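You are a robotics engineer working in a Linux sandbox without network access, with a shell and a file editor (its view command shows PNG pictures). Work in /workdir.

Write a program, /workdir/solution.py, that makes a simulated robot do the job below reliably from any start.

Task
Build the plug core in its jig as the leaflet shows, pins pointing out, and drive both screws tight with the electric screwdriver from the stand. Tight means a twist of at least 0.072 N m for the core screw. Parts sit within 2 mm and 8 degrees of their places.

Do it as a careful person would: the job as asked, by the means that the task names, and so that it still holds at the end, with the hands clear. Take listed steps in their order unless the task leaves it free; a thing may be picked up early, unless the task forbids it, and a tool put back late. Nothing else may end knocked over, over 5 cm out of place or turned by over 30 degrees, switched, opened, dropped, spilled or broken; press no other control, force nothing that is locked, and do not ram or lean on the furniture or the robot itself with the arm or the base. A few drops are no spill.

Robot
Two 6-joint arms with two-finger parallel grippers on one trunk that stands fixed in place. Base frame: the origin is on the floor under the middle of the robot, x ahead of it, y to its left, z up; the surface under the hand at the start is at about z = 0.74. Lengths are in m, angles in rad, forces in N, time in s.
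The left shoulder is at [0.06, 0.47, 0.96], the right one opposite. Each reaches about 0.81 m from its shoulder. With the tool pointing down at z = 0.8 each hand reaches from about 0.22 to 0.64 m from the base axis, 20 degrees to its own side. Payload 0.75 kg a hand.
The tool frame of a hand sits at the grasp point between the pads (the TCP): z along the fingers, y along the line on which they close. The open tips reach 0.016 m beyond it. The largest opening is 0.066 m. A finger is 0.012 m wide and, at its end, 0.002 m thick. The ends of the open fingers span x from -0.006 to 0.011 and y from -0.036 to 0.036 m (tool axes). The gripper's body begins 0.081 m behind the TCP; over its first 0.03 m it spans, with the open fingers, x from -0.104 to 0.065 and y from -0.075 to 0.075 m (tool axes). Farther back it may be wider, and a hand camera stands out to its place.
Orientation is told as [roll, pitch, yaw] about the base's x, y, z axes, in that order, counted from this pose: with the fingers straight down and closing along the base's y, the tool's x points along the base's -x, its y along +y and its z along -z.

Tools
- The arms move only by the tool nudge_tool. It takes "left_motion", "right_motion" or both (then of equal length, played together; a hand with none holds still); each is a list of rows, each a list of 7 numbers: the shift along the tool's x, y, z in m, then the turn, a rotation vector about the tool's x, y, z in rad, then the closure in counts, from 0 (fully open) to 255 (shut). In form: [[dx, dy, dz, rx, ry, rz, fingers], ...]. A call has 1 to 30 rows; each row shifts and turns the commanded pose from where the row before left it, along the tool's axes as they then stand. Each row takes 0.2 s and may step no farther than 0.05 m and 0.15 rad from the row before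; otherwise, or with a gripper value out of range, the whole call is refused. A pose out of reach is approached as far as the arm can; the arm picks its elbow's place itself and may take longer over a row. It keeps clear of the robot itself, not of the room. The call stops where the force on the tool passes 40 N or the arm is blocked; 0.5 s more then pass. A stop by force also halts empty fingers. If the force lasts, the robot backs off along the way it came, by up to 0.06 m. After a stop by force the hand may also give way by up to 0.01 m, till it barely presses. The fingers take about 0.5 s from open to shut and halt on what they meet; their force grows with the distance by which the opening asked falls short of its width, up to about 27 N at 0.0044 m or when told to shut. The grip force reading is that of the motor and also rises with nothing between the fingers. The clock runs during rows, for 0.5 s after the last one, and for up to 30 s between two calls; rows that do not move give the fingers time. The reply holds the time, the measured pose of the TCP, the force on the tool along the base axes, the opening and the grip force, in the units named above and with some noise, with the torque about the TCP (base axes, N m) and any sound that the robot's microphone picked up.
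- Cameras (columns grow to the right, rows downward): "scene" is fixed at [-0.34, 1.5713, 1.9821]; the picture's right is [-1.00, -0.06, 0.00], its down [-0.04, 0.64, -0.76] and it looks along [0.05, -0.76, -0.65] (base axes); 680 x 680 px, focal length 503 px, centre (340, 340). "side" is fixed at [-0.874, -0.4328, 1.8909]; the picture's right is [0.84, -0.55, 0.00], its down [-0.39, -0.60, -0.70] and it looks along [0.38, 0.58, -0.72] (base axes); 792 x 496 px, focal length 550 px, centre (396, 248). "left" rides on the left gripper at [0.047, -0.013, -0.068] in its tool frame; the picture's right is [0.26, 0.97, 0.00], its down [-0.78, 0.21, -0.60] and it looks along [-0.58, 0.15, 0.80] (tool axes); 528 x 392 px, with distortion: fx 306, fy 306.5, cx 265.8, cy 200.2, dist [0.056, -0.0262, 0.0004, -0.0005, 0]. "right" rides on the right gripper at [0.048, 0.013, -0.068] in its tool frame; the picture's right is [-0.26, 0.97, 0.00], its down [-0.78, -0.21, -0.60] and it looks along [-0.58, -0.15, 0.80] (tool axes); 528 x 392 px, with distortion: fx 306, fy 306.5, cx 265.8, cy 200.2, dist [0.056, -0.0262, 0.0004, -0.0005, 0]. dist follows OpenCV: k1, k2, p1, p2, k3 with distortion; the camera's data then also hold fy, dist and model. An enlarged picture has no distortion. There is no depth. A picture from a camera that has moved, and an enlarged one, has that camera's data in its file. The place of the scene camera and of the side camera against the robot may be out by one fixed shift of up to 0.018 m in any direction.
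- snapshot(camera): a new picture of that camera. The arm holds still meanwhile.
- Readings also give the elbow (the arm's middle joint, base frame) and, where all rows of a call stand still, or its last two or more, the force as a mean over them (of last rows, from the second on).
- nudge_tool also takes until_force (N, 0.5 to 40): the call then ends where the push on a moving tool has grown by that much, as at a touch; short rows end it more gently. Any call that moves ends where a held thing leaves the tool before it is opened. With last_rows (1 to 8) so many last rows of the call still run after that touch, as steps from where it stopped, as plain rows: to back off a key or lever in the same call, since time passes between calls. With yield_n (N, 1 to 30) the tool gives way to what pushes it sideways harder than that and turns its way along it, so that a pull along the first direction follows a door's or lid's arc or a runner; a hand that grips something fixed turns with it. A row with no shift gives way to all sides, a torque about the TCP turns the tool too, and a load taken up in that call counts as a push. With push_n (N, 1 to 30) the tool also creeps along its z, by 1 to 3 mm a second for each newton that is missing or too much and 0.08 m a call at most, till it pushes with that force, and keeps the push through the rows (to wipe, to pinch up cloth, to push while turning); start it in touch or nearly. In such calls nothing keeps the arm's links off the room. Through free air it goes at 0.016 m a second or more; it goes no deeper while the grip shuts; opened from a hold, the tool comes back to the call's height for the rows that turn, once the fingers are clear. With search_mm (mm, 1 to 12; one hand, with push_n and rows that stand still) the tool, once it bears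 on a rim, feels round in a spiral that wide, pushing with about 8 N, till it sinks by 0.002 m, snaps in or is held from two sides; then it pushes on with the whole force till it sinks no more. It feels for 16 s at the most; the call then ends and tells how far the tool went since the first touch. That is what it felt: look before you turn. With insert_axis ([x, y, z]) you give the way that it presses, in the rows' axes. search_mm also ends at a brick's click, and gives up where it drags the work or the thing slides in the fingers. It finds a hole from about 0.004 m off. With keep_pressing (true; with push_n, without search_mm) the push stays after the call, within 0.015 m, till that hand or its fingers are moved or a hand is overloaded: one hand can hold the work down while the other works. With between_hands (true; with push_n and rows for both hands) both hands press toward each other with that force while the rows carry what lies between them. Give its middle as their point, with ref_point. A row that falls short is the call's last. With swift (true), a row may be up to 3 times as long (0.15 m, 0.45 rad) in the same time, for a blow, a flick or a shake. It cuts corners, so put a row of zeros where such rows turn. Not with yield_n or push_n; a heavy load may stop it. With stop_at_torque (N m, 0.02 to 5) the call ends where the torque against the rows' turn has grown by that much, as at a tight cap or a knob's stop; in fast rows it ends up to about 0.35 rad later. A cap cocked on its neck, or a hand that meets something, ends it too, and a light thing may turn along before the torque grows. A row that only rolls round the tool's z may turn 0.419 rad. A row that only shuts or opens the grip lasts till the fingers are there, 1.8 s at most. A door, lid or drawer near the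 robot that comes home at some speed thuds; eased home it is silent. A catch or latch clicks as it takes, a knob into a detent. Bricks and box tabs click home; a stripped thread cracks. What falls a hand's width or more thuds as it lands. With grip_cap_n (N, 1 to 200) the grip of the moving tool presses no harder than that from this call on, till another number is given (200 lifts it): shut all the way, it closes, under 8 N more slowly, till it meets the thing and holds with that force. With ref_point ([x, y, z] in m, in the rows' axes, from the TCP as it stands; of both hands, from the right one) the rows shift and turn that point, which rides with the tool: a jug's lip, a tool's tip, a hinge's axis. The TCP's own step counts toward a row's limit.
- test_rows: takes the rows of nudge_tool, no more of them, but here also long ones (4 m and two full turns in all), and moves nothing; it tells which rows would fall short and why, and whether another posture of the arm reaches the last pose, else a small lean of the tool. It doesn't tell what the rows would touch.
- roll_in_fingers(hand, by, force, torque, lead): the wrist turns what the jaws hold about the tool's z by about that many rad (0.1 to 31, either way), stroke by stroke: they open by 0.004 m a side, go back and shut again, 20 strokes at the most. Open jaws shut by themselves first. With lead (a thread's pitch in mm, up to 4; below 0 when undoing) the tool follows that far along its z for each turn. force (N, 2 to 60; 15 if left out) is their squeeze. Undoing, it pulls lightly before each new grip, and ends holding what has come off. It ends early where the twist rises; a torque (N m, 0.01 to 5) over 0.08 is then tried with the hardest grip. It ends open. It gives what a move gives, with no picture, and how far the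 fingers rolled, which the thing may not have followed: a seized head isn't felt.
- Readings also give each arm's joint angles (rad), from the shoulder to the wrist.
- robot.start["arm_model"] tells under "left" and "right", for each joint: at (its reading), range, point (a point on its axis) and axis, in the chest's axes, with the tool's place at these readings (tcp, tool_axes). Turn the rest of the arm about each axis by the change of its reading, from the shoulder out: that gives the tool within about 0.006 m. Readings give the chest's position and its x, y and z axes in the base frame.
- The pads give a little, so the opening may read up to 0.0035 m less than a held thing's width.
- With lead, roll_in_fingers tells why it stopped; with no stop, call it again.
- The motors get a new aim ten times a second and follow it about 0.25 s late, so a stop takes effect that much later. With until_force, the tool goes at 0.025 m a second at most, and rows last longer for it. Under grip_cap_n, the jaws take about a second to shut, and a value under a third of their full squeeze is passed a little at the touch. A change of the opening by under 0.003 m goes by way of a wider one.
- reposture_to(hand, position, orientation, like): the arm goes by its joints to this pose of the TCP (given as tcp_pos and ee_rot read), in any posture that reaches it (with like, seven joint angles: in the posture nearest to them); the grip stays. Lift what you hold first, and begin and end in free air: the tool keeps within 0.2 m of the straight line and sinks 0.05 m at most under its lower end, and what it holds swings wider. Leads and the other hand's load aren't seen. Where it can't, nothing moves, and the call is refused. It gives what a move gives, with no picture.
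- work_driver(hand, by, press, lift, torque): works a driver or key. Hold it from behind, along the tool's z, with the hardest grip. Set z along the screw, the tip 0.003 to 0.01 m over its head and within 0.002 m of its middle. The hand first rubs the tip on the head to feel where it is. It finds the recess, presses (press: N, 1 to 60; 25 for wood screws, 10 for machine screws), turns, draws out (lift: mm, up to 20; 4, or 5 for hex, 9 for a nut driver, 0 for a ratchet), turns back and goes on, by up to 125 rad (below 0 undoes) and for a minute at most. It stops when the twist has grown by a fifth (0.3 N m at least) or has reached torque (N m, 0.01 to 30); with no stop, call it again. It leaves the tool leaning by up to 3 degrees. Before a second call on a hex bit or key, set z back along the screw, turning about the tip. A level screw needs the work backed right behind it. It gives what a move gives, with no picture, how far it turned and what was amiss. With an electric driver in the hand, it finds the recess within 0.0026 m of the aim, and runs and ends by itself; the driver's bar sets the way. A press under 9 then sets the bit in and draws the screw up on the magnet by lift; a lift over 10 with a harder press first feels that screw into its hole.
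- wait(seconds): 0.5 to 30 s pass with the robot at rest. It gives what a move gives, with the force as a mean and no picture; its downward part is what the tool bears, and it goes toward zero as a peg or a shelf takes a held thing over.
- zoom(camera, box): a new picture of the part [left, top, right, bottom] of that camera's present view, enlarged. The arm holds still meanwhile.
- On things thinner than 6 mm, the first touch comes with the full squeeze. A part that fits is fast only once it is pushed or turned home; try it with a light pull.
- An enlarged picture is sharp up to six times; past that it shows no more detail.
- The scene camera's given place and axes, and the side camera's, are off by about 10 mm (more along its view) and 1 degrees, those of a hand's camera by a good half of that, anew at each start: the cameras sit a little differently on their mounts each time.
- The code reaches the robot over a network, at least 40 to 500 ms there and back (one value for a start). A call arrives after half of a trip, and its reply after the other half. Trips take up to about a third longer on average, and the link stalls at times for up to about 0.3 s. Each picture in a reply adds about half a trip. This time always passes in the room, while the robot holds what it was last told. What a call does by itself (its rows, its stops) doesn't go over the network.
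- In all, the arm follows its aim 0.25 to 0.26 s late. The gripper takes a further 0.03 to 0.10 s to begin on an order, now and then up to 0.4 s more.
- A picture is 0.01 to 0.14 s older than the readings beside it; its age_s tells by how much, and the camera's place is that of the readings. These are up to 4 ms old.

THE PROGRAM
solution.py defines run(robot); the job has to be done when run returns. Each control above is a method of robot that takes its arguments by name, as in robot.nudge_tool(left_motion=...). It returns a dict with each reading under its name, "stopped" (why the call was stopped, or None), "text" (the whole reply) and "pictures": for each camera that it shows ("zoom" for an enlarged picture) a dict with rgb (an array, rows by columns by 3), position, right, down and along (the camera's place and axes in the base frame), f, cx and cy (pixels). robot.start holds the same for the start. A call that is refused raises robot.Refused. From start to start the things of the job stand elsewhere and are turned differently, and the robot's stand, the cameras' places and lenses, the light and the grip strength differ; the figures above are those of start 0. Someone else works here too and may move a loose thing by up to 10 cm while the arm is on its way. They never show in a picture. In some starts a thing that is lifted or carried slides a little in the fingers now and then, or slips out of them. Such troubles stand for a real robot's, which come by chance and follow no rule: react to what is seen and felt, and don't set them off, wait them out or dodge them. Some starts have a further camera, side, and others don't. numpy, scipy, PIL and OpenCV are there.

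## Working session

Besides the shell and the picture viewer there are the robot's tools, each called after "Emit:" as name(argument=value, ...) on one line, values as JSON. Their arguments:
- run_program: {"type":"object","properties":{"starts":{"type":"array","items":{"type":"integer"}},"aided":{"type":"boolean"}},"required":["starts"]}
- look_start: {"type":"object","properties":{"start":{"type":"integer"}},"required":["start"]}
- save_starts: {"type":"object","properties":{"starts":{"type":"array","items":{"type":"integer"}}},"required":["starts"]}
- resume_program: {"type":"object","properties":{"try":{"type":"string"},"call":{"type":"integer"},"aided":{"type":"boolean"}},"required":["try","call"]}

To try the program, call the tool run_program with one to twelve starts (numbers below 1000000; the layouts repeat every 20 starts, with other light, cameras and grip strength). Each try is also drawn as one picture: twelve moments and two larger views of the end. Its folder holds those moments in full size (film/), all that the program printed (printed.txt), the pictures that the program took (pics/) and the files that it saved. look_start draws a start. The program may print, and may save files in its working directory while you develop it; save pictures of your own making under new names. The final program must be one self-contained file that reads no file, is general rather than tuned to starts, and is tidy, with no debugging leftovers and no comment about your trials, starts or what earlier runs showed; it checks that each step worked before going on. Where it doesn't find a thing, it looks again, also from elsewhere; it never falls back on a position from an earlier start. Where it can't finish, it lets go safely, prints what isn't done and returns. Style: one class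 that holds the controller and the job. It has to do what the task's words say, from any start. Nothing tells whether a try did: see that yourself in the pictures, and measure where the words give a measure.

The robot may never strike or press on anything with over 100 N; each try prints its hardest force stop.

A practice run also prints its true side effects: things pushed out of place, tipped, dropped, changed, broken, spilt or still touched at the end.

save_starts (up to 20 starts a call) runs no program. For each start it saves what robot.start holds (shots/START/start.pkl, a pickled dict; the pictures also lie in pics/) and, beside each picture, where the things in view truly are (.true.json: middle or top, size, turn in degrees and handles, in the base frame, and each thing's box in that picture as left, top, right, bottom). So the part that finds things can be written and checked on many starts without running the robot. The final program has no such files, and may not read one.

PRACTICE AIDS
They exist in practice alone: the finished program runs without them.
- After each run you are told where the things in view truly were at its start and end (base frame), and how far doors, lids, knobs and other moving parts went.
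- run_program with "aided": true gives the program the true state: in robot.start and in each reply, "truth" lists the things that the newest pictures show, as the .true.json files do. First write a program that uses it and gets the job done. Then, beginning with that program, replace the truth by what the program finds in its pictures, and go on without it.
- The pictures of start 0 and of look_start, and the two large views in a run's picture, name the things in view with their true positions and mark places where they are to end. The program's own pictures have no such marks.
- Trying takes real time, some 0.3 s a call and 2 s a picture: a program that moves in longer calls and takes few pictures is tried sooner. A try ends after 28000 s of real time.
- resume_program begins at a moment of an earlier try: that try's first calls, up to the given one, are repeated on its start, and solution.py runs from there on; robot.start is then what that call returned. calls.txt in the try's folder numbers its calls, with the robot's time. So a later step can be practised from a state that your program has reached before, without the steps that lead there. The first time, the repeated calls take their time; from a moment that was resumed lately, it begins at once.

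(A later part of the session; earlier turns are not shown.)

```bash
cd /workdir; ./lg 30_22 28 100 175 'CHECKPOINT|MAP|TRUTH|ERR|recognise'; echo; ./lg 30_20 25 420 150 'CHECKPOINT|MAP|TRUTH|ERR|recognise|study|approach|travel|STEP|SITS'
```

```text
[31]travel l [-0.98  0.35  1.22 -0.12  1.67 -0.85] (-0.5 -0.5 0.5|-0.2 0.2 -0.1)
[32]study l tray 0.94/488 (-2.5 2.6 2.5|0.6 0.3 0.1)
[32]study l jig 0.99/372 (-0.6 13.1 -1.8|0.1 0.1 1.5)
[33]travel l [-1.11  0.77  0.55 -0.15  1.91 -1.02] (0.9 -0.8 0.0|0.1 -0.2 0.3)
[34]study l tray 0.91/329 (1.8 1.6 0.3|0.5 -0.1 -0.4)
[34]study l stand 1.00/215 (2.1 1.4 -1.4|-0.2 0.4 -0.0)
[34]study l jig 0.99/367 (1.0 -0.0 -1.5|0.0 -0.1 -0.2)
[34]STEP find holder
[34]STEP find tray
[34]STEP find stand
[34]STEP find jig
[34]STEP look_into_holder
[38]travel r [0.79 0.8  1.21 0.05 1.39 0.01] (0.6 1.1 1.6|-0.1 -0.3 -0.0)
[39]study r holder 0.93/1792 (-0.4 -1.1 0.5|0.2 -0.5 0.1)
[39]study r holder 0.98/1432 (-0.0 -0.1 0.1|0.1 -0.1 -0.0) 1fork 0.86/156 (-0.1 0.1 0.0|0.1 -0.0 -0.1) 2fork 0.95/174 (-0.1 0.4 0.0|1.1 -0.0 0.2) divider 1.00/175 (0.2 -0.2 -0
[40]travel r [ 0.7   0.64  1.48  0.04  1.01 -1.64] (-0.5 0.6 0.3|0.2 0.2 0.1)
[41]study r holder 1.00/1541 (1.3 0.2 0.4|-0.0 0.7 0.1)
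[41]study r holder 0.97/1494 (0.1 -0.1 0.2|-0.1 0.1 -0.0) 1fork 0.86/150 (0.0 -0.0 -0.0|0.3 -0.0 0.8) 2fork 0.95/221 (0.1 -0.0 0.0|0.1 0.0 1.1) divider 0.89/239 (0.4 -0.6 0.0|
[43]travel r [0.83 0.73 1.33 0.05 1.08 2.14] (2.1 0.1 1.4|0.1 -0.3 -0.5)
[44]study r holder 0.97/1285 (-1.8 1.2 0.0|0.1 -0.2 0.0)
[44]study r holder 1.00/1250 (-0.0 0.0 0.0|0.1 -0.0 -0.0) 1fork 0.95/64 (-0.2 0.0 -0.0|-0.2 -0.0 0.5) 2fork 0.88/181 (-0.0 -0.1 -0.0|-1.0 0.0 0.5) divider 0.96/150 (-0.2 -0.3 
[44]STEP fit shell
[44]PLAN shell left lean 42 (np.int64(50), 0) at (432.2 255.8 744.0|0.0 0.0 -148.9) None 0.1s
[48]travel l [-0.23  1.    1.23 -0.62  1.44 -0.73] (1.3 -1.7 2.0|0.0 -0.4 0.1)
[49]study l shell 0.79/2095 (2.3 1.1 0.6|-0.1 0.0 0.7)
[52]approach 3 (0.9 -0.0 1.6|0.0 -0.7 -0.1)
[53]study l shell 0.75/3445 (0.2 0.1 0.2|-0.1 0.4 -0.3)
[54]approach 1 (-0.4 0.1 -0.5|0.1 0.1 -0.1)
[59]lower 4 (0.1 -0.1 -0.3|-0.1 0.2 -0.4) [-1.1  0.4  1. ] 
[61]pinch shell 50 49.3
[64]approach 3 (-2.3 -0.2 -0.4|0.3 0.6 0.2)
[65]approach 1 (0.8 -0.6 1.2|-0.0 -0.1 0.3)
[66]travel l [-0.65  1.16  0.84 -0.8   0.72 -1.94] (1.0 1.8 -4.4|0.1 0.1 0.0)
[67]study l jig 0.81/830 (-0.0 -0.3 -0.5|0.1 0.0 0.0) shell 0.91/2530 (0.5 -0.3 -1.0|-1.7 0.8 -0.0)
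[67]held True (1.9 -1.8 40.9|-0.9 -1.3 -1.1)
[71]approach 4 (0.4 -0.4 2.4|-0.2 0.1 0.1)
[72]study l jig 0.83/1025 (0.2 0.0 -0.3|0.1 -0.0 0.0) shell 0.89/2705 (0.0 -0.2 -0.2|-0.9 0.1 -0.5)
[72]held True (0.0 -1.1 13.8|0.9 -1.7 -0.2)
[72]FEEL shell [-1. -1.]
[76]approach 4 (0.5 0.5 0.4|-0.1 0.1 0.1)
[84]lower 8 (-1.0 -0.7 -5.4|0.0 0.2 -0.3) [-0.9  4.4  3.2] (0.2 1.9 6.4|1.7 -1.5 0.3)
[85]stir (-0.3 1.3 5.2|1.7 -1.8 0.3) [ 1.9 -2.1 -1.6] -0.4
[86]stir (-1.1 0.6 3.8|1.8 -1.8 0.4) [ 5.5 -5.1  0.3] -3.2
[87]stir (-1.4 0.6 4.4|2.1 -2.1 0.7) [ 5.9 -5.1 -0.9] -4.0
[88]stir (-1.4 0.1 5.3|2.2 -2.1 1.0) [10.8 -9.9 -2.6] -4.0
[89]stir (-2.2 0.0 6.9|2.5 -2.1 1.0) [11.  -9.4 -1.2] -4.0
[90]stir (-2.4 -0.3 9.4|2.2 -2.1 1.1) [ 8.6 -6.4  0.5] -4.0
[97]lower 7 (-0.1 0.9 -8.2|0.4 0.2 -0.3) [ 0.  -0.2  3.3] (-1.5 -0.2 6.2|0.2 -0.4 0.3)
[98]study l jig 0.86/992 (0.0 -0.2 0.4|-0.1 0.1 -0.1) shell 0.81/2570 (-0.2 -0.1 -0.0|-0.0 12.2 -1.6)
[98]study l jig 0.87/1005 (0.0 -0.1 0.2|-0.1 0.1 -0.1) shell 0.81/2565 (-0.1 0.0 0.0|0.1 0.8 -0.1)
[98]held True (0.5 -0.6 6.2|2.1 -13.5 0.8)
[99]FAILED Traceback (most recent call last):

[26]mount left [('0.99', '(-1.4 6.3 -3.7|-0.6 0.6 0.4)'), ('0.99', '(-1.1 6.2 -4.3|-0.5 0.7 0.5)')]
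[39]PLAN shell left lean 6 (np.int64(50), 0) at (309.3 405.2 744.0|0.0 0.0 -4.2) None 0.1s
[55]lower 4 (-0.2 -0.9 1.0|-0.3 0.1 -0.0) [1.2 0.3 0.1] 
[57]pinch shell 50 49.1
[63]held True (-0.7 -1.5 36.1|0.2 0.2 0.6)
[68]held True (-0.8 -3.0 13.6|1.2 -0.9 0.1)
[68]FEEL shell [-1. -1.]
[79]lower 8 (-0.0 -1.1 -1.2|-0.3 -0.0 -0.1) [-1.3  1.5  3.3] (-0.2 0.9 2.2|1.5 -1.2 0.0)
[80]stir (0.2 0.8 1.6|1.9 -1.7 0.0) [ 1.5 -0.6  0. ] -0.4
[82]lower 2 (-0.2 0.1 -3.5|1.6 1.6 0.3) [-2.9  2.9  4.4] (0.3 0.9 1.5|1.7 -1.6 -0.3)
[83]held True (-0.1 0.0 1.8|0.9 -0.1 -0.2)
[91]PLAN 1fork left lean -0 (np.int64(22), 0) at (327.5 107.7 744.2|0.2 0.0 -96.6) holder 0.2s
[110]lower 8 (0.4 -0.7 -0.4|0.2 0.2 -0.2) [-1.1  0.4  0.4] 
[112]pinch 1fork 22 21.5
[118]held True (0.3 -1.0 35.3|3.6 -0.3 -1.2)
[121]held True (-0.5 1.0 17.7|9.4 -3.5 0.2)
[121]FEEL 1fork [-1. -1.]
[131]lower 6 (-0.6 -0.6 0.1|0.2 -0.0 -0.1) [0.1 0.7 1.6] (0.2 1.5 2.9|9.0 -3.7 0.1)
[135]lower 4 (-0.6 0.2 -0.4|0.5 0.3 -0.0) [-0.6  1.1  1.3] (0.5 2.1 -1.6|0.3 -0.5 0.0)
[136]held True (0.0 1.5 0.0|1.8 1.1 0.4)
[144]PLAN 2fork left lean 1 (np.int64(22), 0) at (321.6 56.1 744.3|-0.7 -0.1 -96.9) holder 0.2s
[166]lower 10 (0.2 -0.0 -3.4|0.2 0.2 -0.0) [-1.1 -0.3  0.5] 
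[168]pinch 2fork 22 20.6
[174]held True (1.2 -0.3 36.3|-0.4 0.4 -0.9)
[178]held True (0.2 1.0 18.3|-9.9 4.5 0.2)
[178]FEEL 2fork [1. 1.]
[192]lower 10 (0.1 -0.1 0.2|0.1 0.2 0.0) [ 0.8 -0.9  1.2] (-1.0 -1.0 2.8|-8.8 3.4 -0.0)
[197]lower 5 (-0.6 0.4 -2.0|0.4 0.5 0.0) [-0.3 -0.4  4.1] (-0.6 -0.3 -0.0|0.5 -0.4 -0.0)
[198]held True (0.3 0.5 0.5|2.9 -1.2 0.5)
[206]PLAN divider left lean 1 (np.int64(26), 0) at (315.1 2.8 744.3|0.9 0.0 -96.4) holder 0.3s
[223]lower 6 (0.2 -0.2 1.4|-0.5 -0.4 0.0) [-1.9  2.1 -0.3] 
[225]pinch divider 26 24.9
[231]held True (2.8 2.6 39.5|0.8 -0.6 -0.2)
[234]held True (-1.4 -1.4 17.9|-10.6 3.4 0.2)
[234]FEEL divider [1. 1.]
[242]lower 4 (-0.2 0.8 -0.6|-0.1 -0.1 0.0) [ 0.6 -0.3  0.2] (-0.1 -0.7 3.6|-10.1 3.1 -0.0)
[243]lower 1 (-0.3 1.0 1.5|-0.0 -0.3 0.1) [ 2.3 -1.5 -0.8] (0.9 -0.4 0.5|-0.3 -0.0 -0.1)
[244]held True (0.8 -1.7 0.5|0.4 -1.2 0.8)
[252]PLAN cutout left lean 0 (np.int64(12), 0) at (321.2 189.6 740.0|0.0 0.0 -9.8) None 0.2s
[269]lower 5 (0.7 -0.2 1.4|-0.1 -0.1 0.1) [ 0.  -0.1  1.1] 
[271]pinch cutout 12 10.7
[277]held True (3.6 -1.0 37.5|-0.0 -4.3 0.6)
[281]held True (-0.5 -2.1 18.7|3.0 -6.2 -1.0)
[281]FEEL cutout [-1. -1.]
[293]lower 8 (-0.3 0.7 -0.7|0.3 0.3 -0.0) [-0.2  0.5  4.7] (1.6 1.2 3.7|5.3 -6.3 0.0)
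[294]stir (1.4 1.3 3.7|5.6 -6.4 -0.1) [ 1.3 -1.7  7.4] 0.0
[294]lower 0 (-0.0 -0.0 -1.7|6.5 5.4 0.1) [ 1.3 -1.7  7.4] (1.4 1.3 3.7|5.6 -6.4 -0.1)
[295]held True (1.5 -0.6 3.8|6.8 -5.7 -0.0)
[303]PLAN carrier left lean -2 (np.int64(17), 0) at (281.0 83.0 744.4|-0.1 -2.2 -96.2) holder 0.1s
[316]lower 5 (0.5 -1.8 0.9|-0.4 -0.1 0.1) [-0.3  2.4  1.3] 
[318]pinch carrier 17 16.1
[324]held True (6.2 0.2 35.9|0.0 -4.9 -0.1)
[327]held True (0.9 -0.7 17.6|-5.1 -5.1 -1.8)
[327]FEEL carrier [-1.  1.]
[335]lower 4 (0.4 -0.9 -2.6|-0.3 0.1 0.1) [-2.   2.1  5.5] (-0.0 -1.3 5.6|-3.9 -4.7 -0.1)
[336]stir (1.8 0.5 3.8|-4.1 -5.3 0.1) [-0.5  0.1  0.6] 0.0
[337]stir (1.5 1.0 2.1|-3.7 -5.4 -0.2) [ 3.  -4.8 -0.3] -1.7
[339]lower 2 (0.1 0.2 0.4|-0.3 0.2 -0.0) [-2.   1.9  0.8] (1.7 0.9 -2.4|0.2 0.3 0.0)
[340]held True (1.1 0.5 -2.3|-3.8 2.7 0.5)
[348]PLAN cover left lean 0 (np.int64(50), 0) at (380.9 294.2 744.0|0.0 0.0 103.7) None 0.1s
[364]lower 5 (1.1 -1.3 0.7|-0.3 -0.4 -0.1) [-0.9  0.3  0.7] 
[366]pinch cover 50 49.2
[373]held True (-0.6 -0.1 36.5|0.6 2.4 -0.4)
[378]held True (-1.6 -0.3 12.9|-0.2 0.0 -2.3)
[378]FEEL cover [-1.  1.]
[386]lower 4 (-0.7 -0.4 -2.4|0.1 -0.1 -0.1) [0.2 0.8 4.5] (0.5 -0.2 1.4|0.9 0.9 0.1)
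[387]stir (0.4 0.5 0.7|1.3 0.7 -0.1) [-0.2 -0.7  7. ] 0.0
[388]stir (0.1 1.5 0.8|1.2 0.7 0.2) [-1.9  0.2  5.2] 0.0
[389]stir (-0.6 1.0 0.6|1.3 0.7 -0.2) [-0.6 -1.4  9.7] 0.0
[390]stir (-0.6 1.0 0.6|1.2 0.6 -0.2) [-1.1 -1.1  6.5] 0.0
[391]stir (-0.8 1.2 0.6|1.3 0.6 -0.2) [-0.7 -0.8  7. ] 0.0
[392]stir (-0.9 1.0 0.6|1.2 0.5 -0.5) [-1.7 -1.9  6.8] 0.0
[392]lower 0 (0.0 -0.0 -2.6|-0.5 1.2 0.5) [-1.7 -1.9  6.8] (-0.9 1.0 0.6|1.2 0.5 -0.5)
[393]held True (-1.7 0.2 0.1|1.6 -1.8 1.6)
[401]PLAN 1screw left lean 2 (np.float64(8.6), 0) at (274.9 28.1 744.7|-1.3 2.7 -96.2) holder 0.5s
```

```bash
cd /workdir && X='CHECKPOINT|MAP|TRUTH|ERR|recognise|study|approach|travel|STEP|mount'; ./lg 30_24 40 540 130 "$X" | grep -v -E "^\[[0-9]+\]lower.*\] $" 
```

```text
[57]pinch shell 50 49.2
[63]held True (-0.6 -0.4 39.1|-2.2 1.5 -1.0)
[66]held True (0.9 0.1 16.5|-1.5 -1.1 0.2)
[66]FEEL shell [-1.  1.]
[70]lower 2 (0.3 0.1 -5.9|0.3 -0.2 0.0) [-1.3 -1.4  3.2] (1.0 -1.2 6.9|-1.7 -1.8 -0.0)
[71]stir (-1.4 0.1 4.0|-1.9 -1.4 0.1) [-1.8 -2.   2.1] -0.4
[72]stir (-0.9 0.0 1.4|-2.0 -1.5 0.1) [-1.9 -1.7  3.6] -1.3
[72]lower 0 (0.0 0.0 -3.4|1.5 -2.0 -0.1) [-1.9 -1.7  3.6] (-0.9 0.0 1.4|-2.0 -1.5 0.1)
[73]odd jig 30
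[73]held True (0.9 -0.4 0.7|1.1 -0.8 0.6)
[83]SITS shell True
[83]PLAN 1fork right lean 2 (np.int64(22), 0) at (399.7 -179.2 744.2|1.6 0.0 -81.7) holder 0.2s
[102]pinch 1fork 22 21.4
[108]held True (0.6 2.7 37.2|3.7 3.5 0.5)
[112]held True (1.2 -1.8 17.3|9.9 5.0 -1.1)
[112]FEEL 1fork [ 1. -1.]
[121]lower 5 (0.2 0.5 1.5|0.0 -0.1 -0.0) [-0.8 -2.2  1.8] (-0.4 0.7 1.5|8.9 3.5 0.0)
[123]lower 2 (-0.2 0.6 -0.8|-0.2 -0.1 -0.3) [-3.  -2.   3.1] (0.2 0.9 -1.2|-0.1 0.2 0.3)
[124]held True (0.3 -0.9 -0.1|-3.7 0.5 0.0)
[132]SITS 1fork True
[132]PLAN 2fork right lean 4 (np.int64(22), 0) at (407.7 -230.9 744.2|-1.7 0.1 -81.8) holder 0.1s
[148]pinch 2fork 22 21.1
[154]held True (2.3 0.9 38.2|0.8 -1.3 1.1)
[157]held True (0.8 -1.9 17.3|9.5 0.6 -0.9)
[157]FEEL 2fork [ 1. -1.]
[171]lower 10 (0.2 0.1 -0.2|-0.5 0.2 -0.4) [ 0.6 -0.4  0.7] (-0.8 0.7 3.2|9.2 4.1 0.3)
[177]lower 6 (-1.0 -0.6 -0.4|-0.6 0.6 0.1) [-0.1  0.1  6.1] (-1.3 1.7 -0.6|0.6 0.6 -0.1)
[178]held True (-0.2 0.3 1.3|-1.7 2.4 -1.1)
[188]SITS 2fork True
[188]PLAN divider right lean 15 (np.int64(26), 0) at (416.1 -284.0 744.2|2.7 -0.1 -81.2) holder 0.3s
[191]MISHAP there is no room for that grip on the divider
[196]PLAN divider right lean 44 (np.int64(26), 0) at (416.2 -284.5 744.3|1.6 0.0 -82.8) holder 0.3s
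[218]pinch divider 26 24.8
[224]held True (2.0 -0.7 31.5|-3.2 -1.2 1.0)
[227]held True (-1.0 -2.9 14.4|-16.5 5.1 -0.6)
[227]FEEL divider [1. 1.]
[232]lower 3 (0.4 2.2 -0.1|0.6 -0.2 0.1) [-0.8  0.1  0.4] (1.3 -1.3 3.1|-10.2 2.5 -0.1)
[233]lower 1 (-2.8 1.2 -2.7|0.2 -0.0 0.3) [0.6 0.4 3.4] (2.5 1.5 2.7|-0.0 -0.2 -0.3)
[234]held True (3.2 -0.4 2.2|-3.5 -0.2 1.2)
[242]SITS divider False
[244]SITS divider False
[249]SITS divider False
[254]SITS divider False
[255]MISHAP the divider does not sit right
[256]PLAN divider right lean 29 (np.int64(26), 0) at (424.3 -65.1 757.9|0.1 -14.1 -90.3) shell 0.3s
[274]pinch divider 26 25.2
[280]held True (-2.8 1.2 36.5|2.3 0.4 -1.2)
[283]held True (0.1 -1.1 16.7|9.7 -1.3 0.5)
[283]FEEL divider [-1. -1.]
[291]lower 4 (1.5 1.0 0.2|0.7 -0.5 -0.1) [-0.4 -1.4  2. ] (1.9 -0.5 2.8|9.5 -3.7 0.2)
[294]lower 3 (-0.2 -1.6 -2.8|0.0 0.2 -0.0) [-0.7 -0.3  3.2] (0.3 -0.4 0.8|0.2 -0.0 0.0)
[295]held True (2.2 -2.3 1.8|-13.9 -3.7 -1.1)
[307]SITS divider False
[312]SITS divider False
[314]SITS divider False
[315]MISHAP the divider does not sit right
[320]PLAN divider right lean -3 (np.int64(26), 0) at (420.9 -67.8 763.4|-32.7 1.0 -86.4) shell 0.3s
[344]pinch divider 26 32.1
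[344]MISHAP the fingers missed the divider
[349]PLAN divider right lean -3 (np.int64(26), 0) at (422.6 -70.2 770.5|-33.3 3.9 -91.5) shell 0.3s
[370]pinch divider 26 32.0
[370]MISHAP the fingers missed the divider
[375]PLAN divider right lean -10 (np.int64(26), 0) at (422.2 -70.8 770.0|-33.9 2.7 -90.5) shell 0.3s
[401]pinch divider 26 32.3
[401]MISHAP the fingers missed the divider
[406]PLAN divider right lean -4 (np.int64(26), 0) at (423.8 -71.5 772.5|-34.4 5.4 -92.3) shell 0.3s
[430]pinch divider 26 32.1
[430]MISHAP the fingers missed the divider
[435]PLAN divider right lean -10 (np.int64(26), 0) at (422.5 -71.4 770.6|-33.6 2.3 -90.5) shell 0.3s
[461]pinch divider 26 32.1
[461]MISHAP the fingers missed the divider
[466]PLAN divider right lean 4 (np.int64(26), 0) at (423.9 -72.0 773.1|-33.9 4.4 -91.4) shell 0.3s
[483]pinch divider 26 24.9
[489]held True (-2.2 0.9 40.6|3.2 0.8 -1.7)
[493]held True (0.1 -0.8 18.2|11.0 -2.9 -0.3)
[493]FEEL divider [-1. -1.]
[505]lower 8 (-0.8 -0.9 -4.2|-0.3 0.1 -0.1) [0.7 0.2 3.5] (0.0 1.7 7.2|10.1 -2.7 0.0)
[506]stir (1.2 1.1 7.0|10.1 -2.9 -0.2) [ 0.9 -0.7  2.5] -0.2
[507]stir (0.2 0.4 7.4|10.1 -2.8 -0.7) [ 1.3 -2.1  2.2] -1.0
[508]stir (-0.4 0.9 7.2|10.2 -3.0 -0.3) [ 0.9 -1.9  2.3] -1.9
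[509]stir (-0.3 0.8 7.1|10.3 -3.1 -0.6) [ 3.8 -0.3  3.7] -2.8
[510]stir (-0.3 0.1 7.3|10.3 -3.0 -0.7) [ 3.1 -0.5  6.8] -2.9
[511]stir (-0.7 0.0 7.6|10.3 -3.4 -0.7) [ 1.9 -2.5  1.8] -1.5
[515]lower 4 (-1.0 -0.4 -7.2|-0.5 0.1 -0.2) [ 0.4 -1.8  3.9] (-1.1 1.1 6.2|0.1 0.5 0.2)
[516]held True (-1.0 1.7 6.6|2.3 0.5 -1.1)
[520]held True (0.9 -1.1 18.0|8.1 2.4 0.3)
[520]FEEL divider [ 1. -1.]
[530]lower 6 (-0.1 0.1 -4.2|-0.4 0.2 -0.1) [ 0.5 -1.   3.3] (-0.8 1.0 7.2|10.2 3.4 0.1)
[531]stir (0.5 1.2 6.9|10.3 3.2 -0.1) [2.4 0.7 2.2] -0.4
[532]stir (1.0 0.8 6.4|10.3 3.0 0.0) [3.6 1.5 4.9] -1.2
[533]stir (2.8 -1.6 7.6|10.4 3.2 -0.3) [ 2.4  2.5 -0.4] -0.8
[534]stir (3.0 -1.8 7.4|10.2 2.9 -0.1) [ 2.4 -0.3  7. ] -3.0
[535]stir (2.7 -1.7 7.4|10.3 3.1 -0.5) [ 1.5 -2.5  6.2] -1.5
[536]stir (2.4 -1.7 7.4|10.2 2.9 -0.1) [ 1.9 -1.3  4.4] -0.4
[536]lower 0 (0.0 -0.0 -8.4|-3.0 10.2 0.1) [ 1.9 -1.3  4.4] (2.4 -1.7 7.4|10.2 2.9 -0.1)
[537]held True (2.1 -1.6 7.8|11.0 3.2 1.9)
[538]FAILED Traceback (most recent call last):
```

```bash
cd /workdir && ./lg 30_24 188 300 230 'CHECKPOINT|MAP|TRUTH|ERR|recognise|STEP|SITS' | grep -E "^\[(19[01]|20.|21.|22.|23[0-5]|242|255|28.|29[0-5])\]" | sed -E 's/[12]fork [0-9./]+ \([^)]*\) ?//g; s/(carrier|[12]screw|cutout) [0-9./]+ \([^)]*\)? ?//g'; python dev/ov.py 30_24 224 227 234 242 283 295
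```

```text
[190]travel r [ 0.55  0.51  1.92 -0.21  0.48 -2.57] (-2.1 -0.3 -3.3|-0.3 0.3 0.3)
[191]study r holder 0.96/1160 (-0.3 -0.2 -0.1|0.0 0.0 -0.3) divider 0.91/225 (0.4 0.1 -0.0|1.6 -0.0 -0.9) 
[191]MISHAP there is no room for that grip on the divider
[200]study r holder 0.99/740 (1.0 1.6 -0.4|0.0 -0.2 -0.1) divider 0.90/243 (-0.1 -0.5 -0.0|-2.4 -0.0 0.1) 
[202]approach 2 (-0.1 0.3 -0.3|-0.1 0.1 0.4)
[203]study r holder 0.98/775 (-0.4 -0.1 1.0|-0.0 -0.2 -0.1) divider 0.83/415 (0.7 -1.0 -0.0|-4.6 -0.0 0.0)
[207]approach 4 (-0.4 -0.7 -0.5|-0.2 -0.0 0.2)
[216]lower 8 (-0.0 -0.4 0.2|-0.1 -0.5 0.1) [0.2 0.4 0.9] 
[218]pinch divider 26 24.8
[221]approach 3 (-1.6 -0.8 -2.1|-0.8 0.2 0.1)
[222]approach 1 (-0.5 0.4 -3.2|-0.2 0.3 0.0)
[223]travel r [ 1.08  0.85  1.43 -1.01  0.75 -1.32] (1.5 0.6 0.1|0.0 -0.2 -0.3)
[224]study r jig 0.94/875 (-0.4 0.9 -0.3|-0.0 -0.2 -0.3) shell 0.83/1082 (0.1 -0.5|-1.4) divider 0.86/315 (-0.7 -0.3 3.8|-1.2 -2.9 -0.2)
[224]held True (2.0 -0.7 31.5|-3.2 -1.2 1.0)
[226]approach 2 (0.3 -0.0 0.7|-0.2 -0.1 -0.2)
[227]study r jig 0.92/1112 (0.1 -0.3 0.1|-0.1 -0.1 -0.1) shell 0.85/1406 (0.2 -0.5|0.5) divider 0.85/415 (-1.0 -0.3 3.1|1.6 -6.4 0.5)
[227]held True (-1.0 -2.9 14.4|-16.5 5.1 -0.6)
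[227]FEEL divider [1. 1.]
[229]approach 2 (-0.1 -0.5 -0.5|0.1 0.1 -0.3)
[232]lower 3 (0.4 2.2 -0.1|0.6 -0.2 0.1) [-0.8  0.1  0.4] (1.3 -1.3 3.1|-10.2 2.5 -0.1)
[233]lower 1 (-2.8 1.2 -2.7|0.2 -0.0 0.3) [0.6 0.4 3.4] (2.5 1.5 2.7|-0.0 -0.2 -0.3)
[234]study r jig 0.95/1067 (-0.4 0.2 -0.2|0.4 -0.3 0.1) shell 0.73/1291 (0.2 -0.2|-0.8) divider 0.91/335 (0.1 0.1 0.4|0.3 -3.6 0.1)
[234]held True (3.2 -0.4 2.2|-3.5 -0.2 1.2)
[242]study r jig 0.91/1772 (0.2 0.3 -0.2|0.2 -0.4 -0.1) shell 0.81/2181 (-0.0 -0.0|-0.9) divider 0.68/345 (0.4 0.4 2.7|-3.4 0.4 5.8)
[255]study r jig 0.94/1560 (0.2 0.3 0.2|0.1 -0.0 0.1) shell 0.86/1709 (0.1 0.0|-0.7) divider 0.82/213 (-0.6 1.8 2.4|-0.4 -14.0 0.2)
[255]MISHAP the divider does not sit right
[280]study r jig 0.92/1025 (-0.2 0.2 -0.3|-0.2 -0.1 -0.4) shell 0.87/1155 (0.6 0.3|0.2) divider 0.98/301 (-0.9 -0.9 2.6|0.3 2.0 -0.4)
[280]held True (-2.8 1.2 36.5|2.3 0.4 -1.2)
[282]approach 2 (0.9 -0.5 -0.8|-0.2 0.1 -0.1)
[283]study r jig 0.92/1040 (0.2 -0.4 0.2|0.3 0.0 0.0) shell 0.82/1653 (0.3 0.2|-0.6) divider 0.96/382 (-0.6 0.0 1.9|0.9 -0.5 1.1)
[283]held True (0.1 -1.1 16.7|9.7 -1.3 0.5)
[283]FEEL divider [-1. -1.]
[287]approach 4 (-0.2 -0.5 0.9|0.1 0.1 0.1)
[291]lower 4 (1.5 1.0 0.2|0.7 -0.5 -0.1) [-0.4 -1.4  2. ] (1.9 -0.5 2.8|9.5 -3.7 0.2)
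[294]lower 3 (-0.2 -1.6 -2.8|0.0 0.2 -0.0) [-0.7 -0.3  3.2] (0.3 -0.4 0.8|0.2 -0.0 0.0)
[295]study r jig 0.91/1100 (-0.1 -0.4 -0.0|0.2 0.2 0.1) shell 0.70/1870 (0.3 0.3|-0.4) divider 0.77/295 (1.0 -0.0 -1.8|0.3 -0.2 -2.1)
[295]study r jig 0.89/1125 (-0.1 -0.2 0.0|0.2 0.1 0.1) shell 0.79/1765 (0.3 0.3|-0.5) divider 0.87/305 (1.4 0.4 3.6|-1.1 -14.3 1.4)
[295]held True (2.2 -2.3 1.8|-13.9 -3.7 -1.1)
```

View /workdir/v/m.png

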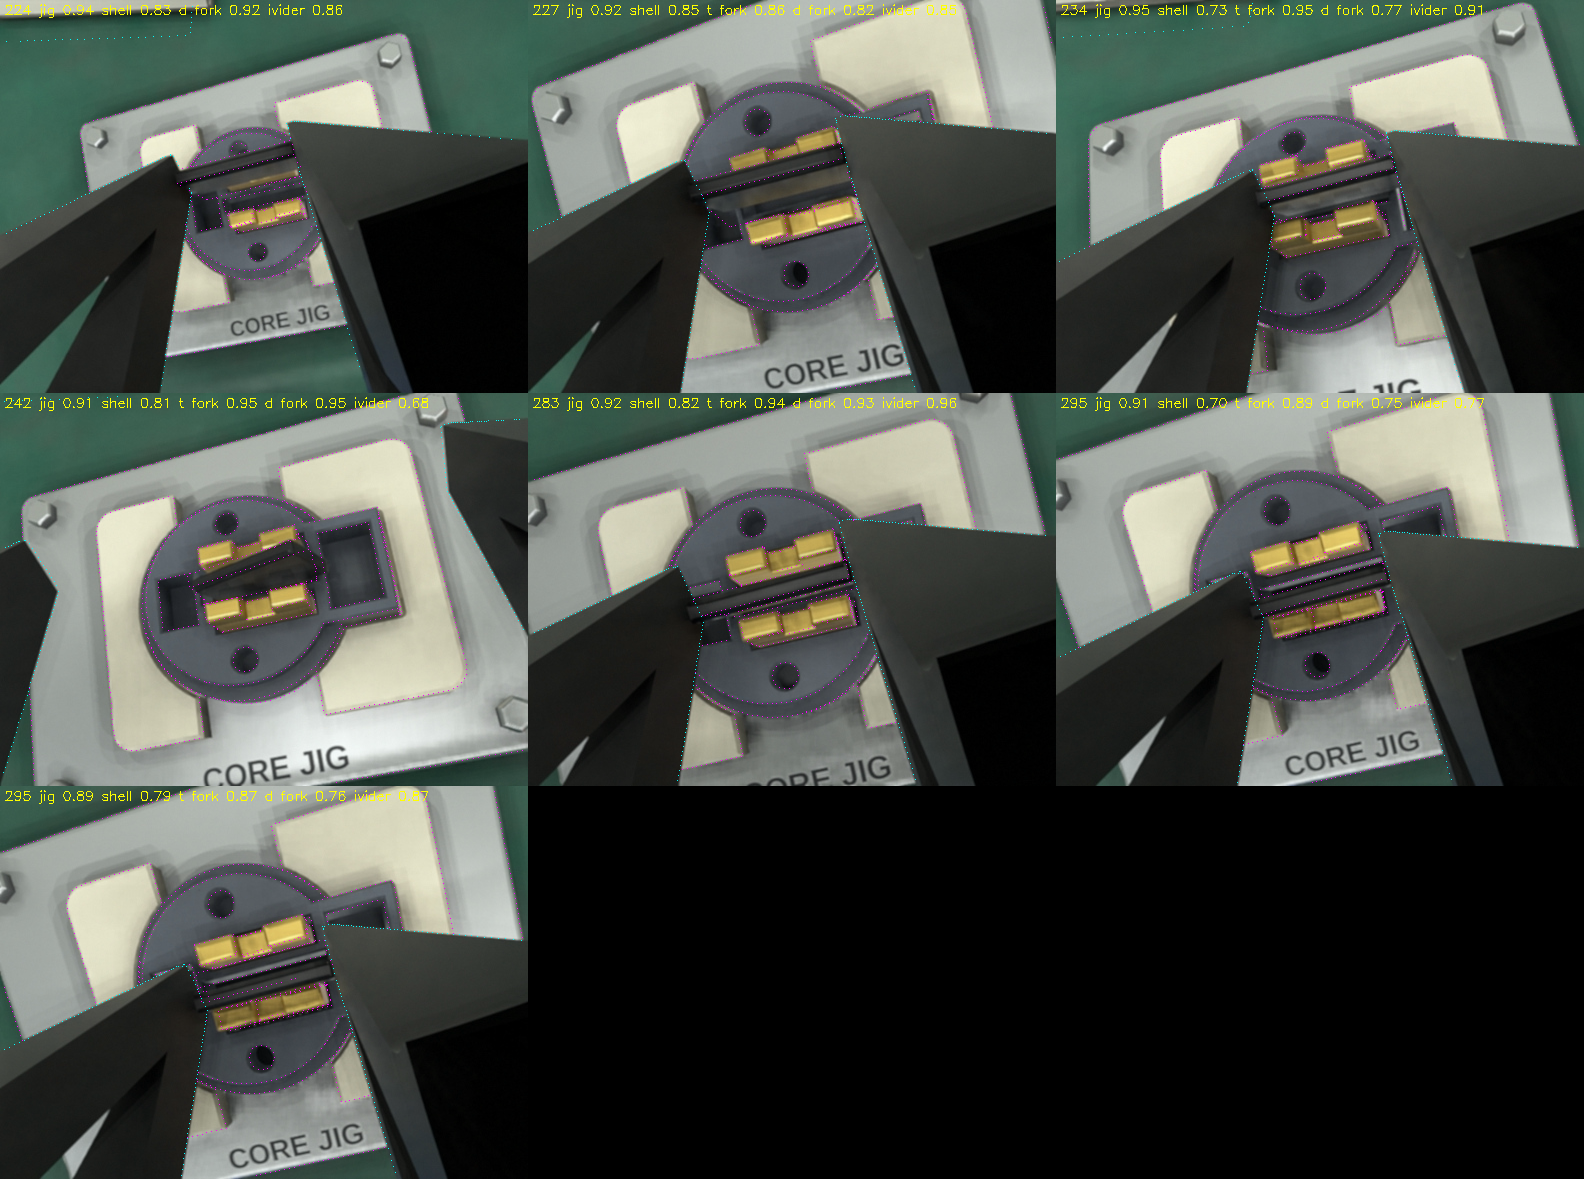

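```bash
cd /workdir && X='CHECKPOINT|MAP|TRUTH|ERR|study|approach|travel|STEP|mount|recognise'; ./lg 30_24 320 372 200 'CHECKPOINT|MAP|ERR|recognise|STEP|SITS|approach|travel|TRUTH'| sed -E 's/[12]fork [0-9./]+ \([^)]*\) ?//g; s/(jig|carrier|[12]screw|cutout) [0-9./]+ \([^)]*\)? ?//g'; grep -o "('divider'[^)]*)" runs/030_start24/log.txt | tr '\n' ' '; echo; ./lg 30_21 30 927 130 "$X|stir" | grep -E "PLAN|MISHAP|pinch|SITS|PUT|put" ; python dev/ov.py 30_24 $(grep -E "^\[(32[1-9]|33.|35.|36.)\] +study" runs/030_start24/log.txt | grep -o "^\[[0-9]*" | tr -d '[' | uniq| head -4)
```

```text
[320]PLAN divider right lean -3 (np.int64(26), 0) at (420.9 -67.8 763.4|-32.7 1.0 -86.4) shell 0.3s
[324]study r shell 0.80/1604 (-0.2 0.1|-0.3) divider 0.95/275 (1.0 -2.3 4.6|-0.6 2.4 -3.0)
[327]study r shell 0.72/2530 (0.1 0.4|-0.7) divider 0.84/458 (0.5 0.8 -2.1|-1.6 -0.9 -0.5)
[328]study r shell 0.76/1527 (0.0 0.1|-0.3) divider 0.89/282 (1.2 0.0 2.5|0.0 2.8 0.3)
[341]lower 10 (1.2 1.2 -0.5|0.3 -0.4 -0.1) [ 0.2 -0.9  0.8] 
[344]pinch divider 26 32.1
[344]MISHAP the fingers missed the divider
[349]PLAN divider right lean -3 (np.int64(26), 0) at (422.6 -70.2 770.5|-33.3 3.9 -91.5) shell 0.3s
[352]study r shell 0.79/1532 (0.1 0.1|-0.9) divider 0.87/288 (0.3 -1.1 2.8|0.8 -0.1 1.0)
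[356]study r shell 0.66/2436 (0.3 0.0|0.1) divider 0.84/443 (-0.6 0.9 -3.3|-1.5 -1.3 -1.0)
[367]lower 7 (0.1 0.1 0.3|0.3 -0.1 -0.0) [-0.3 -0.7  1.4] 
[370]pinch divider 26 32.0
[370]MISHAP the fingers missed the divider
('divider', 410, -278, 752, -81.0, 0) ('divider', 410, -278, 752, -81.0, 0) ('divider', 410, -278, 752, -81.0, 0) ('divider', 410, -278, 752, -81.0, 0) ('divider', 420, -67, 768, -91.0, 21) ('divider', 422, -67, 771, -89.0, 36) ('divider', 422, -67, 771, -89.0, 36) ('divider', 422, -67, 771, -89.0, 36) ('divider', 422, -67, 771, -89.0, 36) ('divider', 422, -67, 771, -89.0, 36) ('divider', 422, -67, 771, -89.0, 36) ('divider', 415, -68, 773, -88.0, 11) 
[51]PLAN shell left lean 6 (np.int64(50), 0) at (444.1 356.0 744.0|0.0 0.0 -117.3) None 0.1s
[82]pinch shell 50 55.4
[82]MISHAP the fingers missed the shell
[87]PLAN shell left lean 6 (np.int64(50), 0) at (449.1 353.9 744.2|0.0 0.0 -117.3) None 0.1s
[109]pinch shell 50 48.2
[115]MISHAP stopped in row 11 (left hand): the held thing left the tool; the commanded pose is now the measured one
[125]PLAN shell left lean 6 (np.int64(50), 0) at (449.8 360.4 744.0|0.0 0.0 -75.4) None 0.1s
[144]pinch shell 50 48.8
[185]SITS shell True
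[185]PLAN 1fork left lean 6 (np.int64(22), 0) at (387.7 42.2 743.8|0.3 -0.1 -85.1) holder 0.2s
[208]pinch 1fork 22 20.6
[243]SITS 1fork True
[243]PLAN 2fork left lean 18 (np.int64(22), 0) at (393.0 -9.4 743.9|-0.4 -0.0 -84.8) holder 0.2s
[265]pinch 2fork 22 21.3
[313]SITS 2fork True
[313]PLAN divider left lean 37 (np.int64(26), 0) at (398.5 -63.2 743.8|-4.7 0.0 -85.0) holder 0.3s
[332]pinch divider 26 24.7
[363]SITS divider False
[365]SITS divider False
[367]SITS divider False
[368]MISHAP the divider does not sit right
[378]PLAN divider left lean 7 (np.int64(26), 0) at (522.5 144.9 771.9|-10.7 6.7 -92.4) jig 0.2s
[400]pinch divider 26 32.0
[400]MISHAP the fingers missed the divider
[405]PLAN divider left lean 25 (np.int64(26), 0) at (520.5 140.3 771.4|31.6 7.4 -94.0) jig 0.3s
[428]pinch divider 26 32.1
[428]MISHAP the fingers missed the divider
[433]PLAN divider left lean -27 (np.int64(26), 0) at (520.6 139.8 773.8|39.1 8.2 -92.2) jig 0.2s
[438]MISHAP the divider is not where it was
[443]PLAN divider left lean 2 (np.int64(26), 0) at (513.2 134.8 765.8|-33.8 -0.5 -91.2) jig 0.2s
[461]pinch divider 26 24.7
[496]SITS divider True
[516]PLAN cutout left lean -45 (np.int64(8), 0) at (569.1 264.2 746.0|90.0 0.0 118.5) None 12.3s
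[542]pinch cutout 8 6.8
[546]PUT DOWN cutout
[566]put at (409.9 118.7 756.0|180.0 0.0 -90.0)
[566]PLAN cutout left lean 6 (np.int64(12), 0) at (409.9 118.7 756.0|180.0 0.0 -90.0) None 0.2s
[572]MISHAP the cutout is not where it was
[581]PLAN cutout left lean -51 (np.int64(8), 0) at (400.5 119.5 745.8|90.0 0.0 89.5) None 9.3s
[599]pinch cutout 8 6.9
[603]PUT DOWN cutout
[623]put at (339.1 120.0 756.0|-180.0 0.0 120.0)
[623]PLAN cutout left lean 0 (np.int64(12), 0) at (339.1 120.0 756.0|-180.0 0.0 120.0) None 0.2s
[639]pinch cutout 12 10.6
[673]SITS cutout False
[675]SITS cutout False
[677]SITS cutout False
[679]SITS cutout False
[680]MISHAP the cutout does not sit right
[681]MISHAP no hand can get at the cutout
[770]MISHAP the cutout is nowhere to be seen
[850]MISHAP the cutout is nowhere to be seen
[927]MISHAP the cutout is nowhere to be seen
```

View /workdir/v/m.png

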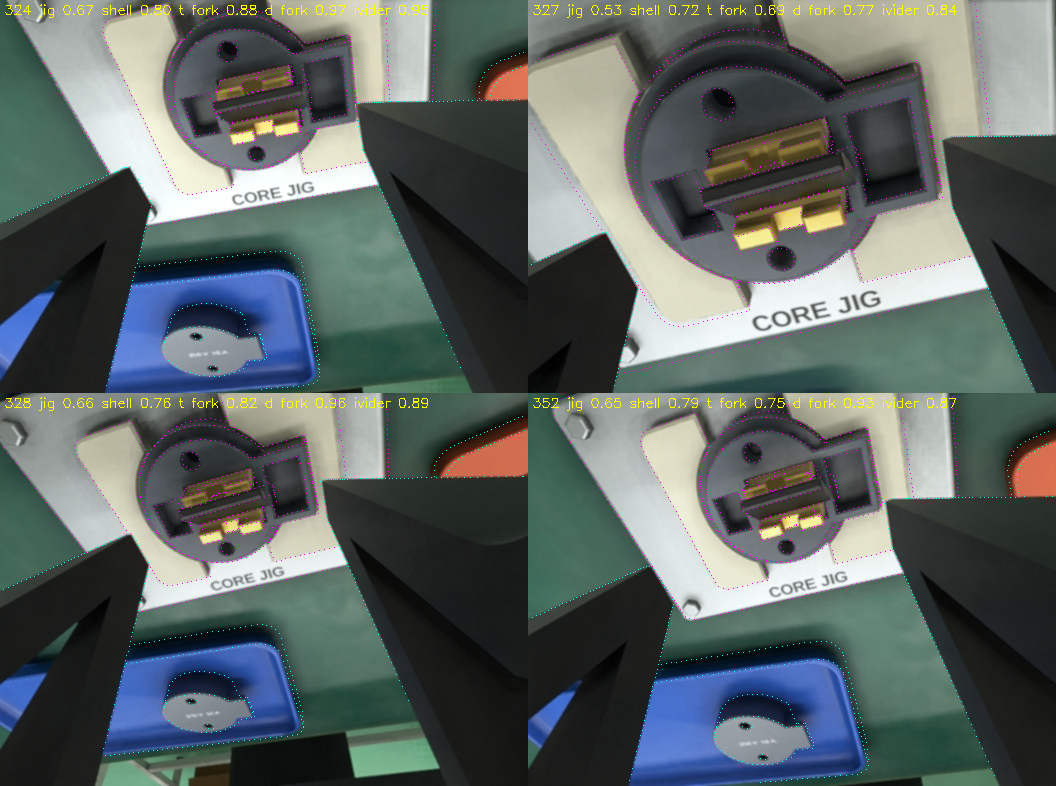

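```bash
cd /workdir && grep -E "recognise . cutout" runs/030_start21/log.txt | head -3; ./lg 30_21 51 82 150 'CHECKPOINT|TRUTH|approach'; ./lg 30_21 516 540 150 'CHECKPOINT|TRUTH|approach'; echo;  X='CHECKPOINT|MAP|TRUTH|ERR|study|approach|travel|STEP|mount|recognise'; n=$(grep "STEP fit cover" runs/030_start25/log.txt | grep -o "[0-9]*"); ./lg 30_25 $n $((n+125)) 130 "$X"; ./lg 30_25 0 1500 130 | grep -E "PLAN|MISHAP|PUT" | cut -c1-110; python dev/ov.py 30_21 $(grep -E "recognise . cutout.*True" runs/030_start21/log.txt | head -1| grep -o "^\[[0-9]*" | tr -d '[') 521 522 523 524 525 526 527 528 529 571 680 62 63 64 65 66
```

```text
[15]   recognise r cutout [650.15 115.31] True cutout 0.78/325 (12.4 23.5 1.5 | 5.7 -2.3 27.4) 1.0s
[514]   recognise r cutout [352.55  -3.85] False  0.7s
[515]   recognise r cutout [339.71  -5.66] False  0.7s
[51]study r holder 0.99/1540 (0.4 -0.2 -0.2|-0.2 -0.2 -0.7)
[51]study r holder 0.98/1560 (0.2 0.0 0.1|-0.1 0.2 -0.2) 1fork 0.96/250 (-0.1 -0.2 -0.0|0.3 -0.1 0.4) 2fork 1.00/211 (-0.2 -0.1 -0.0|0.1 0.0 0.5) divi
[51]STEP fit shell
[51]PLAN shell left lean 6 (np.int64(50), 0) at (444.1 356.0 744.0|0.0 0.0 -117.3) None 0.1s
[56]travel l [-0.3   0.6   1.79  0.06  0.66  2.58] (2.2 -0.8 3.4|-0.2 -0.5 -0.1)
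[57]study l shell 0.91/2177 (3.8 -2.1 2.2|-0.1 0.2 0.6)
[62]study l shell 0.92/3619 (0.3 0.3 0.9|0.1 0.5 -0.0)
[79]lower 12 (-0.0 -0.3 -2.3|-0.1 -0.2 0.0) [-0.9 -0.5  1.7] 
[82]pinch shell 50 55.4
[82]MISHAP the fingers missed the shell
[516]recognise r cutout [578.5 274.3] True cutout 0.76/265 (-5.9 -7.7 0.6|-2.0 1.0 -15.9) 1.0s
[516]PLAN cutout left lean -45 (np.int64(8), 0) at (569.1 264.2 746.0|90.0 0.0 118.5) None 12.3s
[521]travel l [-0.6   0.96  1.36  1.07  0.79 -1.87] (1.3 -2.3 2.7|-0.4 -0.7 -0.2)
[522]study l cutout 0.88/205 (0.0 1.1 1.3|0.0 0.0 -12.6)
[525]study l cutout 0.84/325 (-2.8 -1.0 2.7|-0.0 -0.0 -9.2)
[540]lower 10 (-0.4 0.5 -0.6|0.6 0.4 0.4) [-0.7  0.2  1.1] 

[553]SITS carrier True
[553]PLAN cover right lean 36 (np.int64(50), 0) at (387.2 102.6 740.0|0.0 0.0 -104.4) None 0.1s
[567]lower 2 (1.3 2.0 0.6|0.4 -0.3 0.1) [-0.9 -2.   1.5] 
[569]pinch cover 50 49.2
[576]held False (1.9 1.4 35.4|3.7 1.9 0.2)
[576]PUT DOWN cover
[579]held True (-20.3 -118.1 15.4|-4.0 -3.4 29.7)
[589]lower 5 (0.1 -0.7 -3.0|-0.1 0.1 0.2) [-0.7 -2.4  3.7] (-25.0 -118.2 -21.1|0.1 0.0 29.4)
[595]put at (350.9 -30.9 740.0|0.0 0.0 -60.0)
[595]PLAN cover right lean 12 (np.int64(50), 0) at (350.9 -30.9 740.0|0.0 0.0 -60.0) None 0.2s
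[613]lower 7 (1.8 0.6 1.8|0.8 -0.0 -0.0) [-0.4 -0.9  0.3] 
[615]pinch cover 50 48.9
[622]held False (-2.1 2.9 39.1|3.8 1.3 1.6)
[622]PUT DOWN cover
[625]held True (43.8 -117.9 15.5|-2.0 -0.9 -0.8)
[633]lower 3 (0.1 -0.1 -3.5|-0.5 0.4 -0.0) [-1.  -0.1  3.8] (45.7 -119.4 -20.7|0.4 0.5 -0.4)
[639]put at (350.0 -101.7 740.0|0.0 0.0 -90.0)
[639]PLAN cover right lean 12 (np.int64(50), 0) at (350.0 -101.7 740.0|0.0 0.0 -90.0) None 0.2s
[659]lower 8 (0.2 0.2 -0.4|-0.0 0.0 -0.0) [ 0.  -0.8  0.5] 
[661]pinch cover 50 49.0
[667]held True (1.5 0.6 40.2|3.7 0.5 -0.1)
[671]held False (-1.2 2.6 14.0|1.0 1.3 -1.1)
[671]PUT DOWN cover
[674]held True (43.8 -116.1 14.2|-1.5 -0.6 -0.7)
[50]PLAN shell left lean 42 (np.int64(24), 0) at (433.7 209.1 740.1|0.0 0.0 178.7) None 0.1s
[128]PLAN 1fork right lean 12 (np.int64(22), 0) at (408.9 -198.0 744.1|0.2 -0.1 -76.3) holder 0.1s
[187]PLAN 2fork right lean 11 (np.int64(22), 0) at (422.0 -248.1 744.0|-0.9 0.1 -76.8) holder 0.1s
[248]PLAN divider right lean -17 (np.int64(26), 0) at (434.7 -300.7 744.0|-1.4 0.0 -75.8) holder 0.2s
[329]PLAN cutout right lean -45 (np.int64(8), 0) at (502.5 -362.5 746.5|90.0 0.0 129.1) None 15.7s
[354]PUT DOWN cutout
[371]PLAN cutout right lean -51 (np.int64(8), 0) at (295.3 -6.6 746.0|90.0 0.0 -150.0) None 15.4s
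[401]PUT DOWN cutout
[417]PLAN cutout right lean -51 (np.int64(8), 0) at (298.0 -73.2 746.0|90.0 0.0 -120.0) None 16.1s
[426]MISHAP the cutout is not where it was
[434]PLAN cutout right lean 12 (np.int64(12), 0) at (297.4 -71.6 739.6|0.0 0.0 -112.0) None 0.2s
[493]PLAN carrier right lean 8 (np.int64(17), 0) at (375.0 -236.9 743.8|-0.0 2.4 -78.4) holder 0.1s
[553]PLAN cover right lean 36 (np.int64(50), 0) at (387.2 102.6 740.0|0.0 0.0 -104.4) None 0.1s
[576]PUT DOWN cover
[595]PLAN cover right lean 12 (np.int64(50), 0) at (350.9 -30.9 740.0|0.0 0.0 -60.0) None 0.2s
[622]PUT DOWN cover
[639]PLAN cover right lean 12 (np.int64(50), 0) at (350.0 -101.7 740.0|0.0 0.0 -90.0) None 0.2s
[671]PUT DOWN cover
[687]PLAN cover right lean 12 (np.int64(50), 0) at (350.1 -101.6 740.0|0.0 0.0 -90.0) None 0.1s
[713]PUT DOWN cover
[728]PLAN cover right lean 12 (np.int64(50), 0) at (347.7 -103.2 740.0|0.0 0.0 -90.0) None 0.2s
[750]PUT DOWN cover
[766]MISHAP the cover does not go in
[771]PLAN cover right lean 12 (np.int64(50), 0) at (349.5 -103.0 740.0|0.0 0.0 -90.0) None 0.2s
[794]PUT DOWN cover
[811]PLAN cover right lean 12 (np.int64(50), 0) at (348.5 -103.3 740.0|0.0 0.0 -90.0) None 0.2s
[836]PUT DOWN cover
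[859]PLAN cover right lean 12 (np.int64(50), 0) at (350.5 -101.4 740.0|0.0 0.0 -90.0) None 0.2s
[887]PUT DOWN cover
[904]PLAN cover right lean 12 (np.int64(50), 0) at (349.4 -100.8 740.0|0.0 0.0 -90.0) None 0.1s
[934]PUT DOWN cover
[949]PLAN cover right lean 12 (np.int64(50), 0) at (349.6 -102.6 740.0|0.0 0.0 -90.0) None 0.2s
[975]PUT DOWN cover
[990]MISHAP the cover does not go in
[995]PLAN cover right lean 6 (np.int64(50), 0) at (348.9 -101.8 740.0|0.0 0.0 -90.0) None 0.1s
[1061]PUT DOWN cover
[1079]PLAN cover right lean -6 (np.int64(50), 0) at (350.6 -101.2 740.0|0.0 0.0 -90.0) None 0.2s
[1128]PLAN 1screw right lean 12 (np.float64(8.6), 0) at (386.3 -289.6 744.3|-0.9 -0.9 -76.4) holder 0.5s
[1184]PLAN 2screw right lean 4 (np.float64(8.6), 0) at (392.4 -322.1 744.4|-3.7 -0.4 -76.2) holder 0.5s
[1240]PLAN driver right lean 70 (np.int64(42), 0) at (541.7 -274.0 745.9|0.0 0.0 -89.0) stand 0.6s
[1288]MISHAP the 1screw has not come tight
[1317]MISHAP the 1screw has not come tight
```

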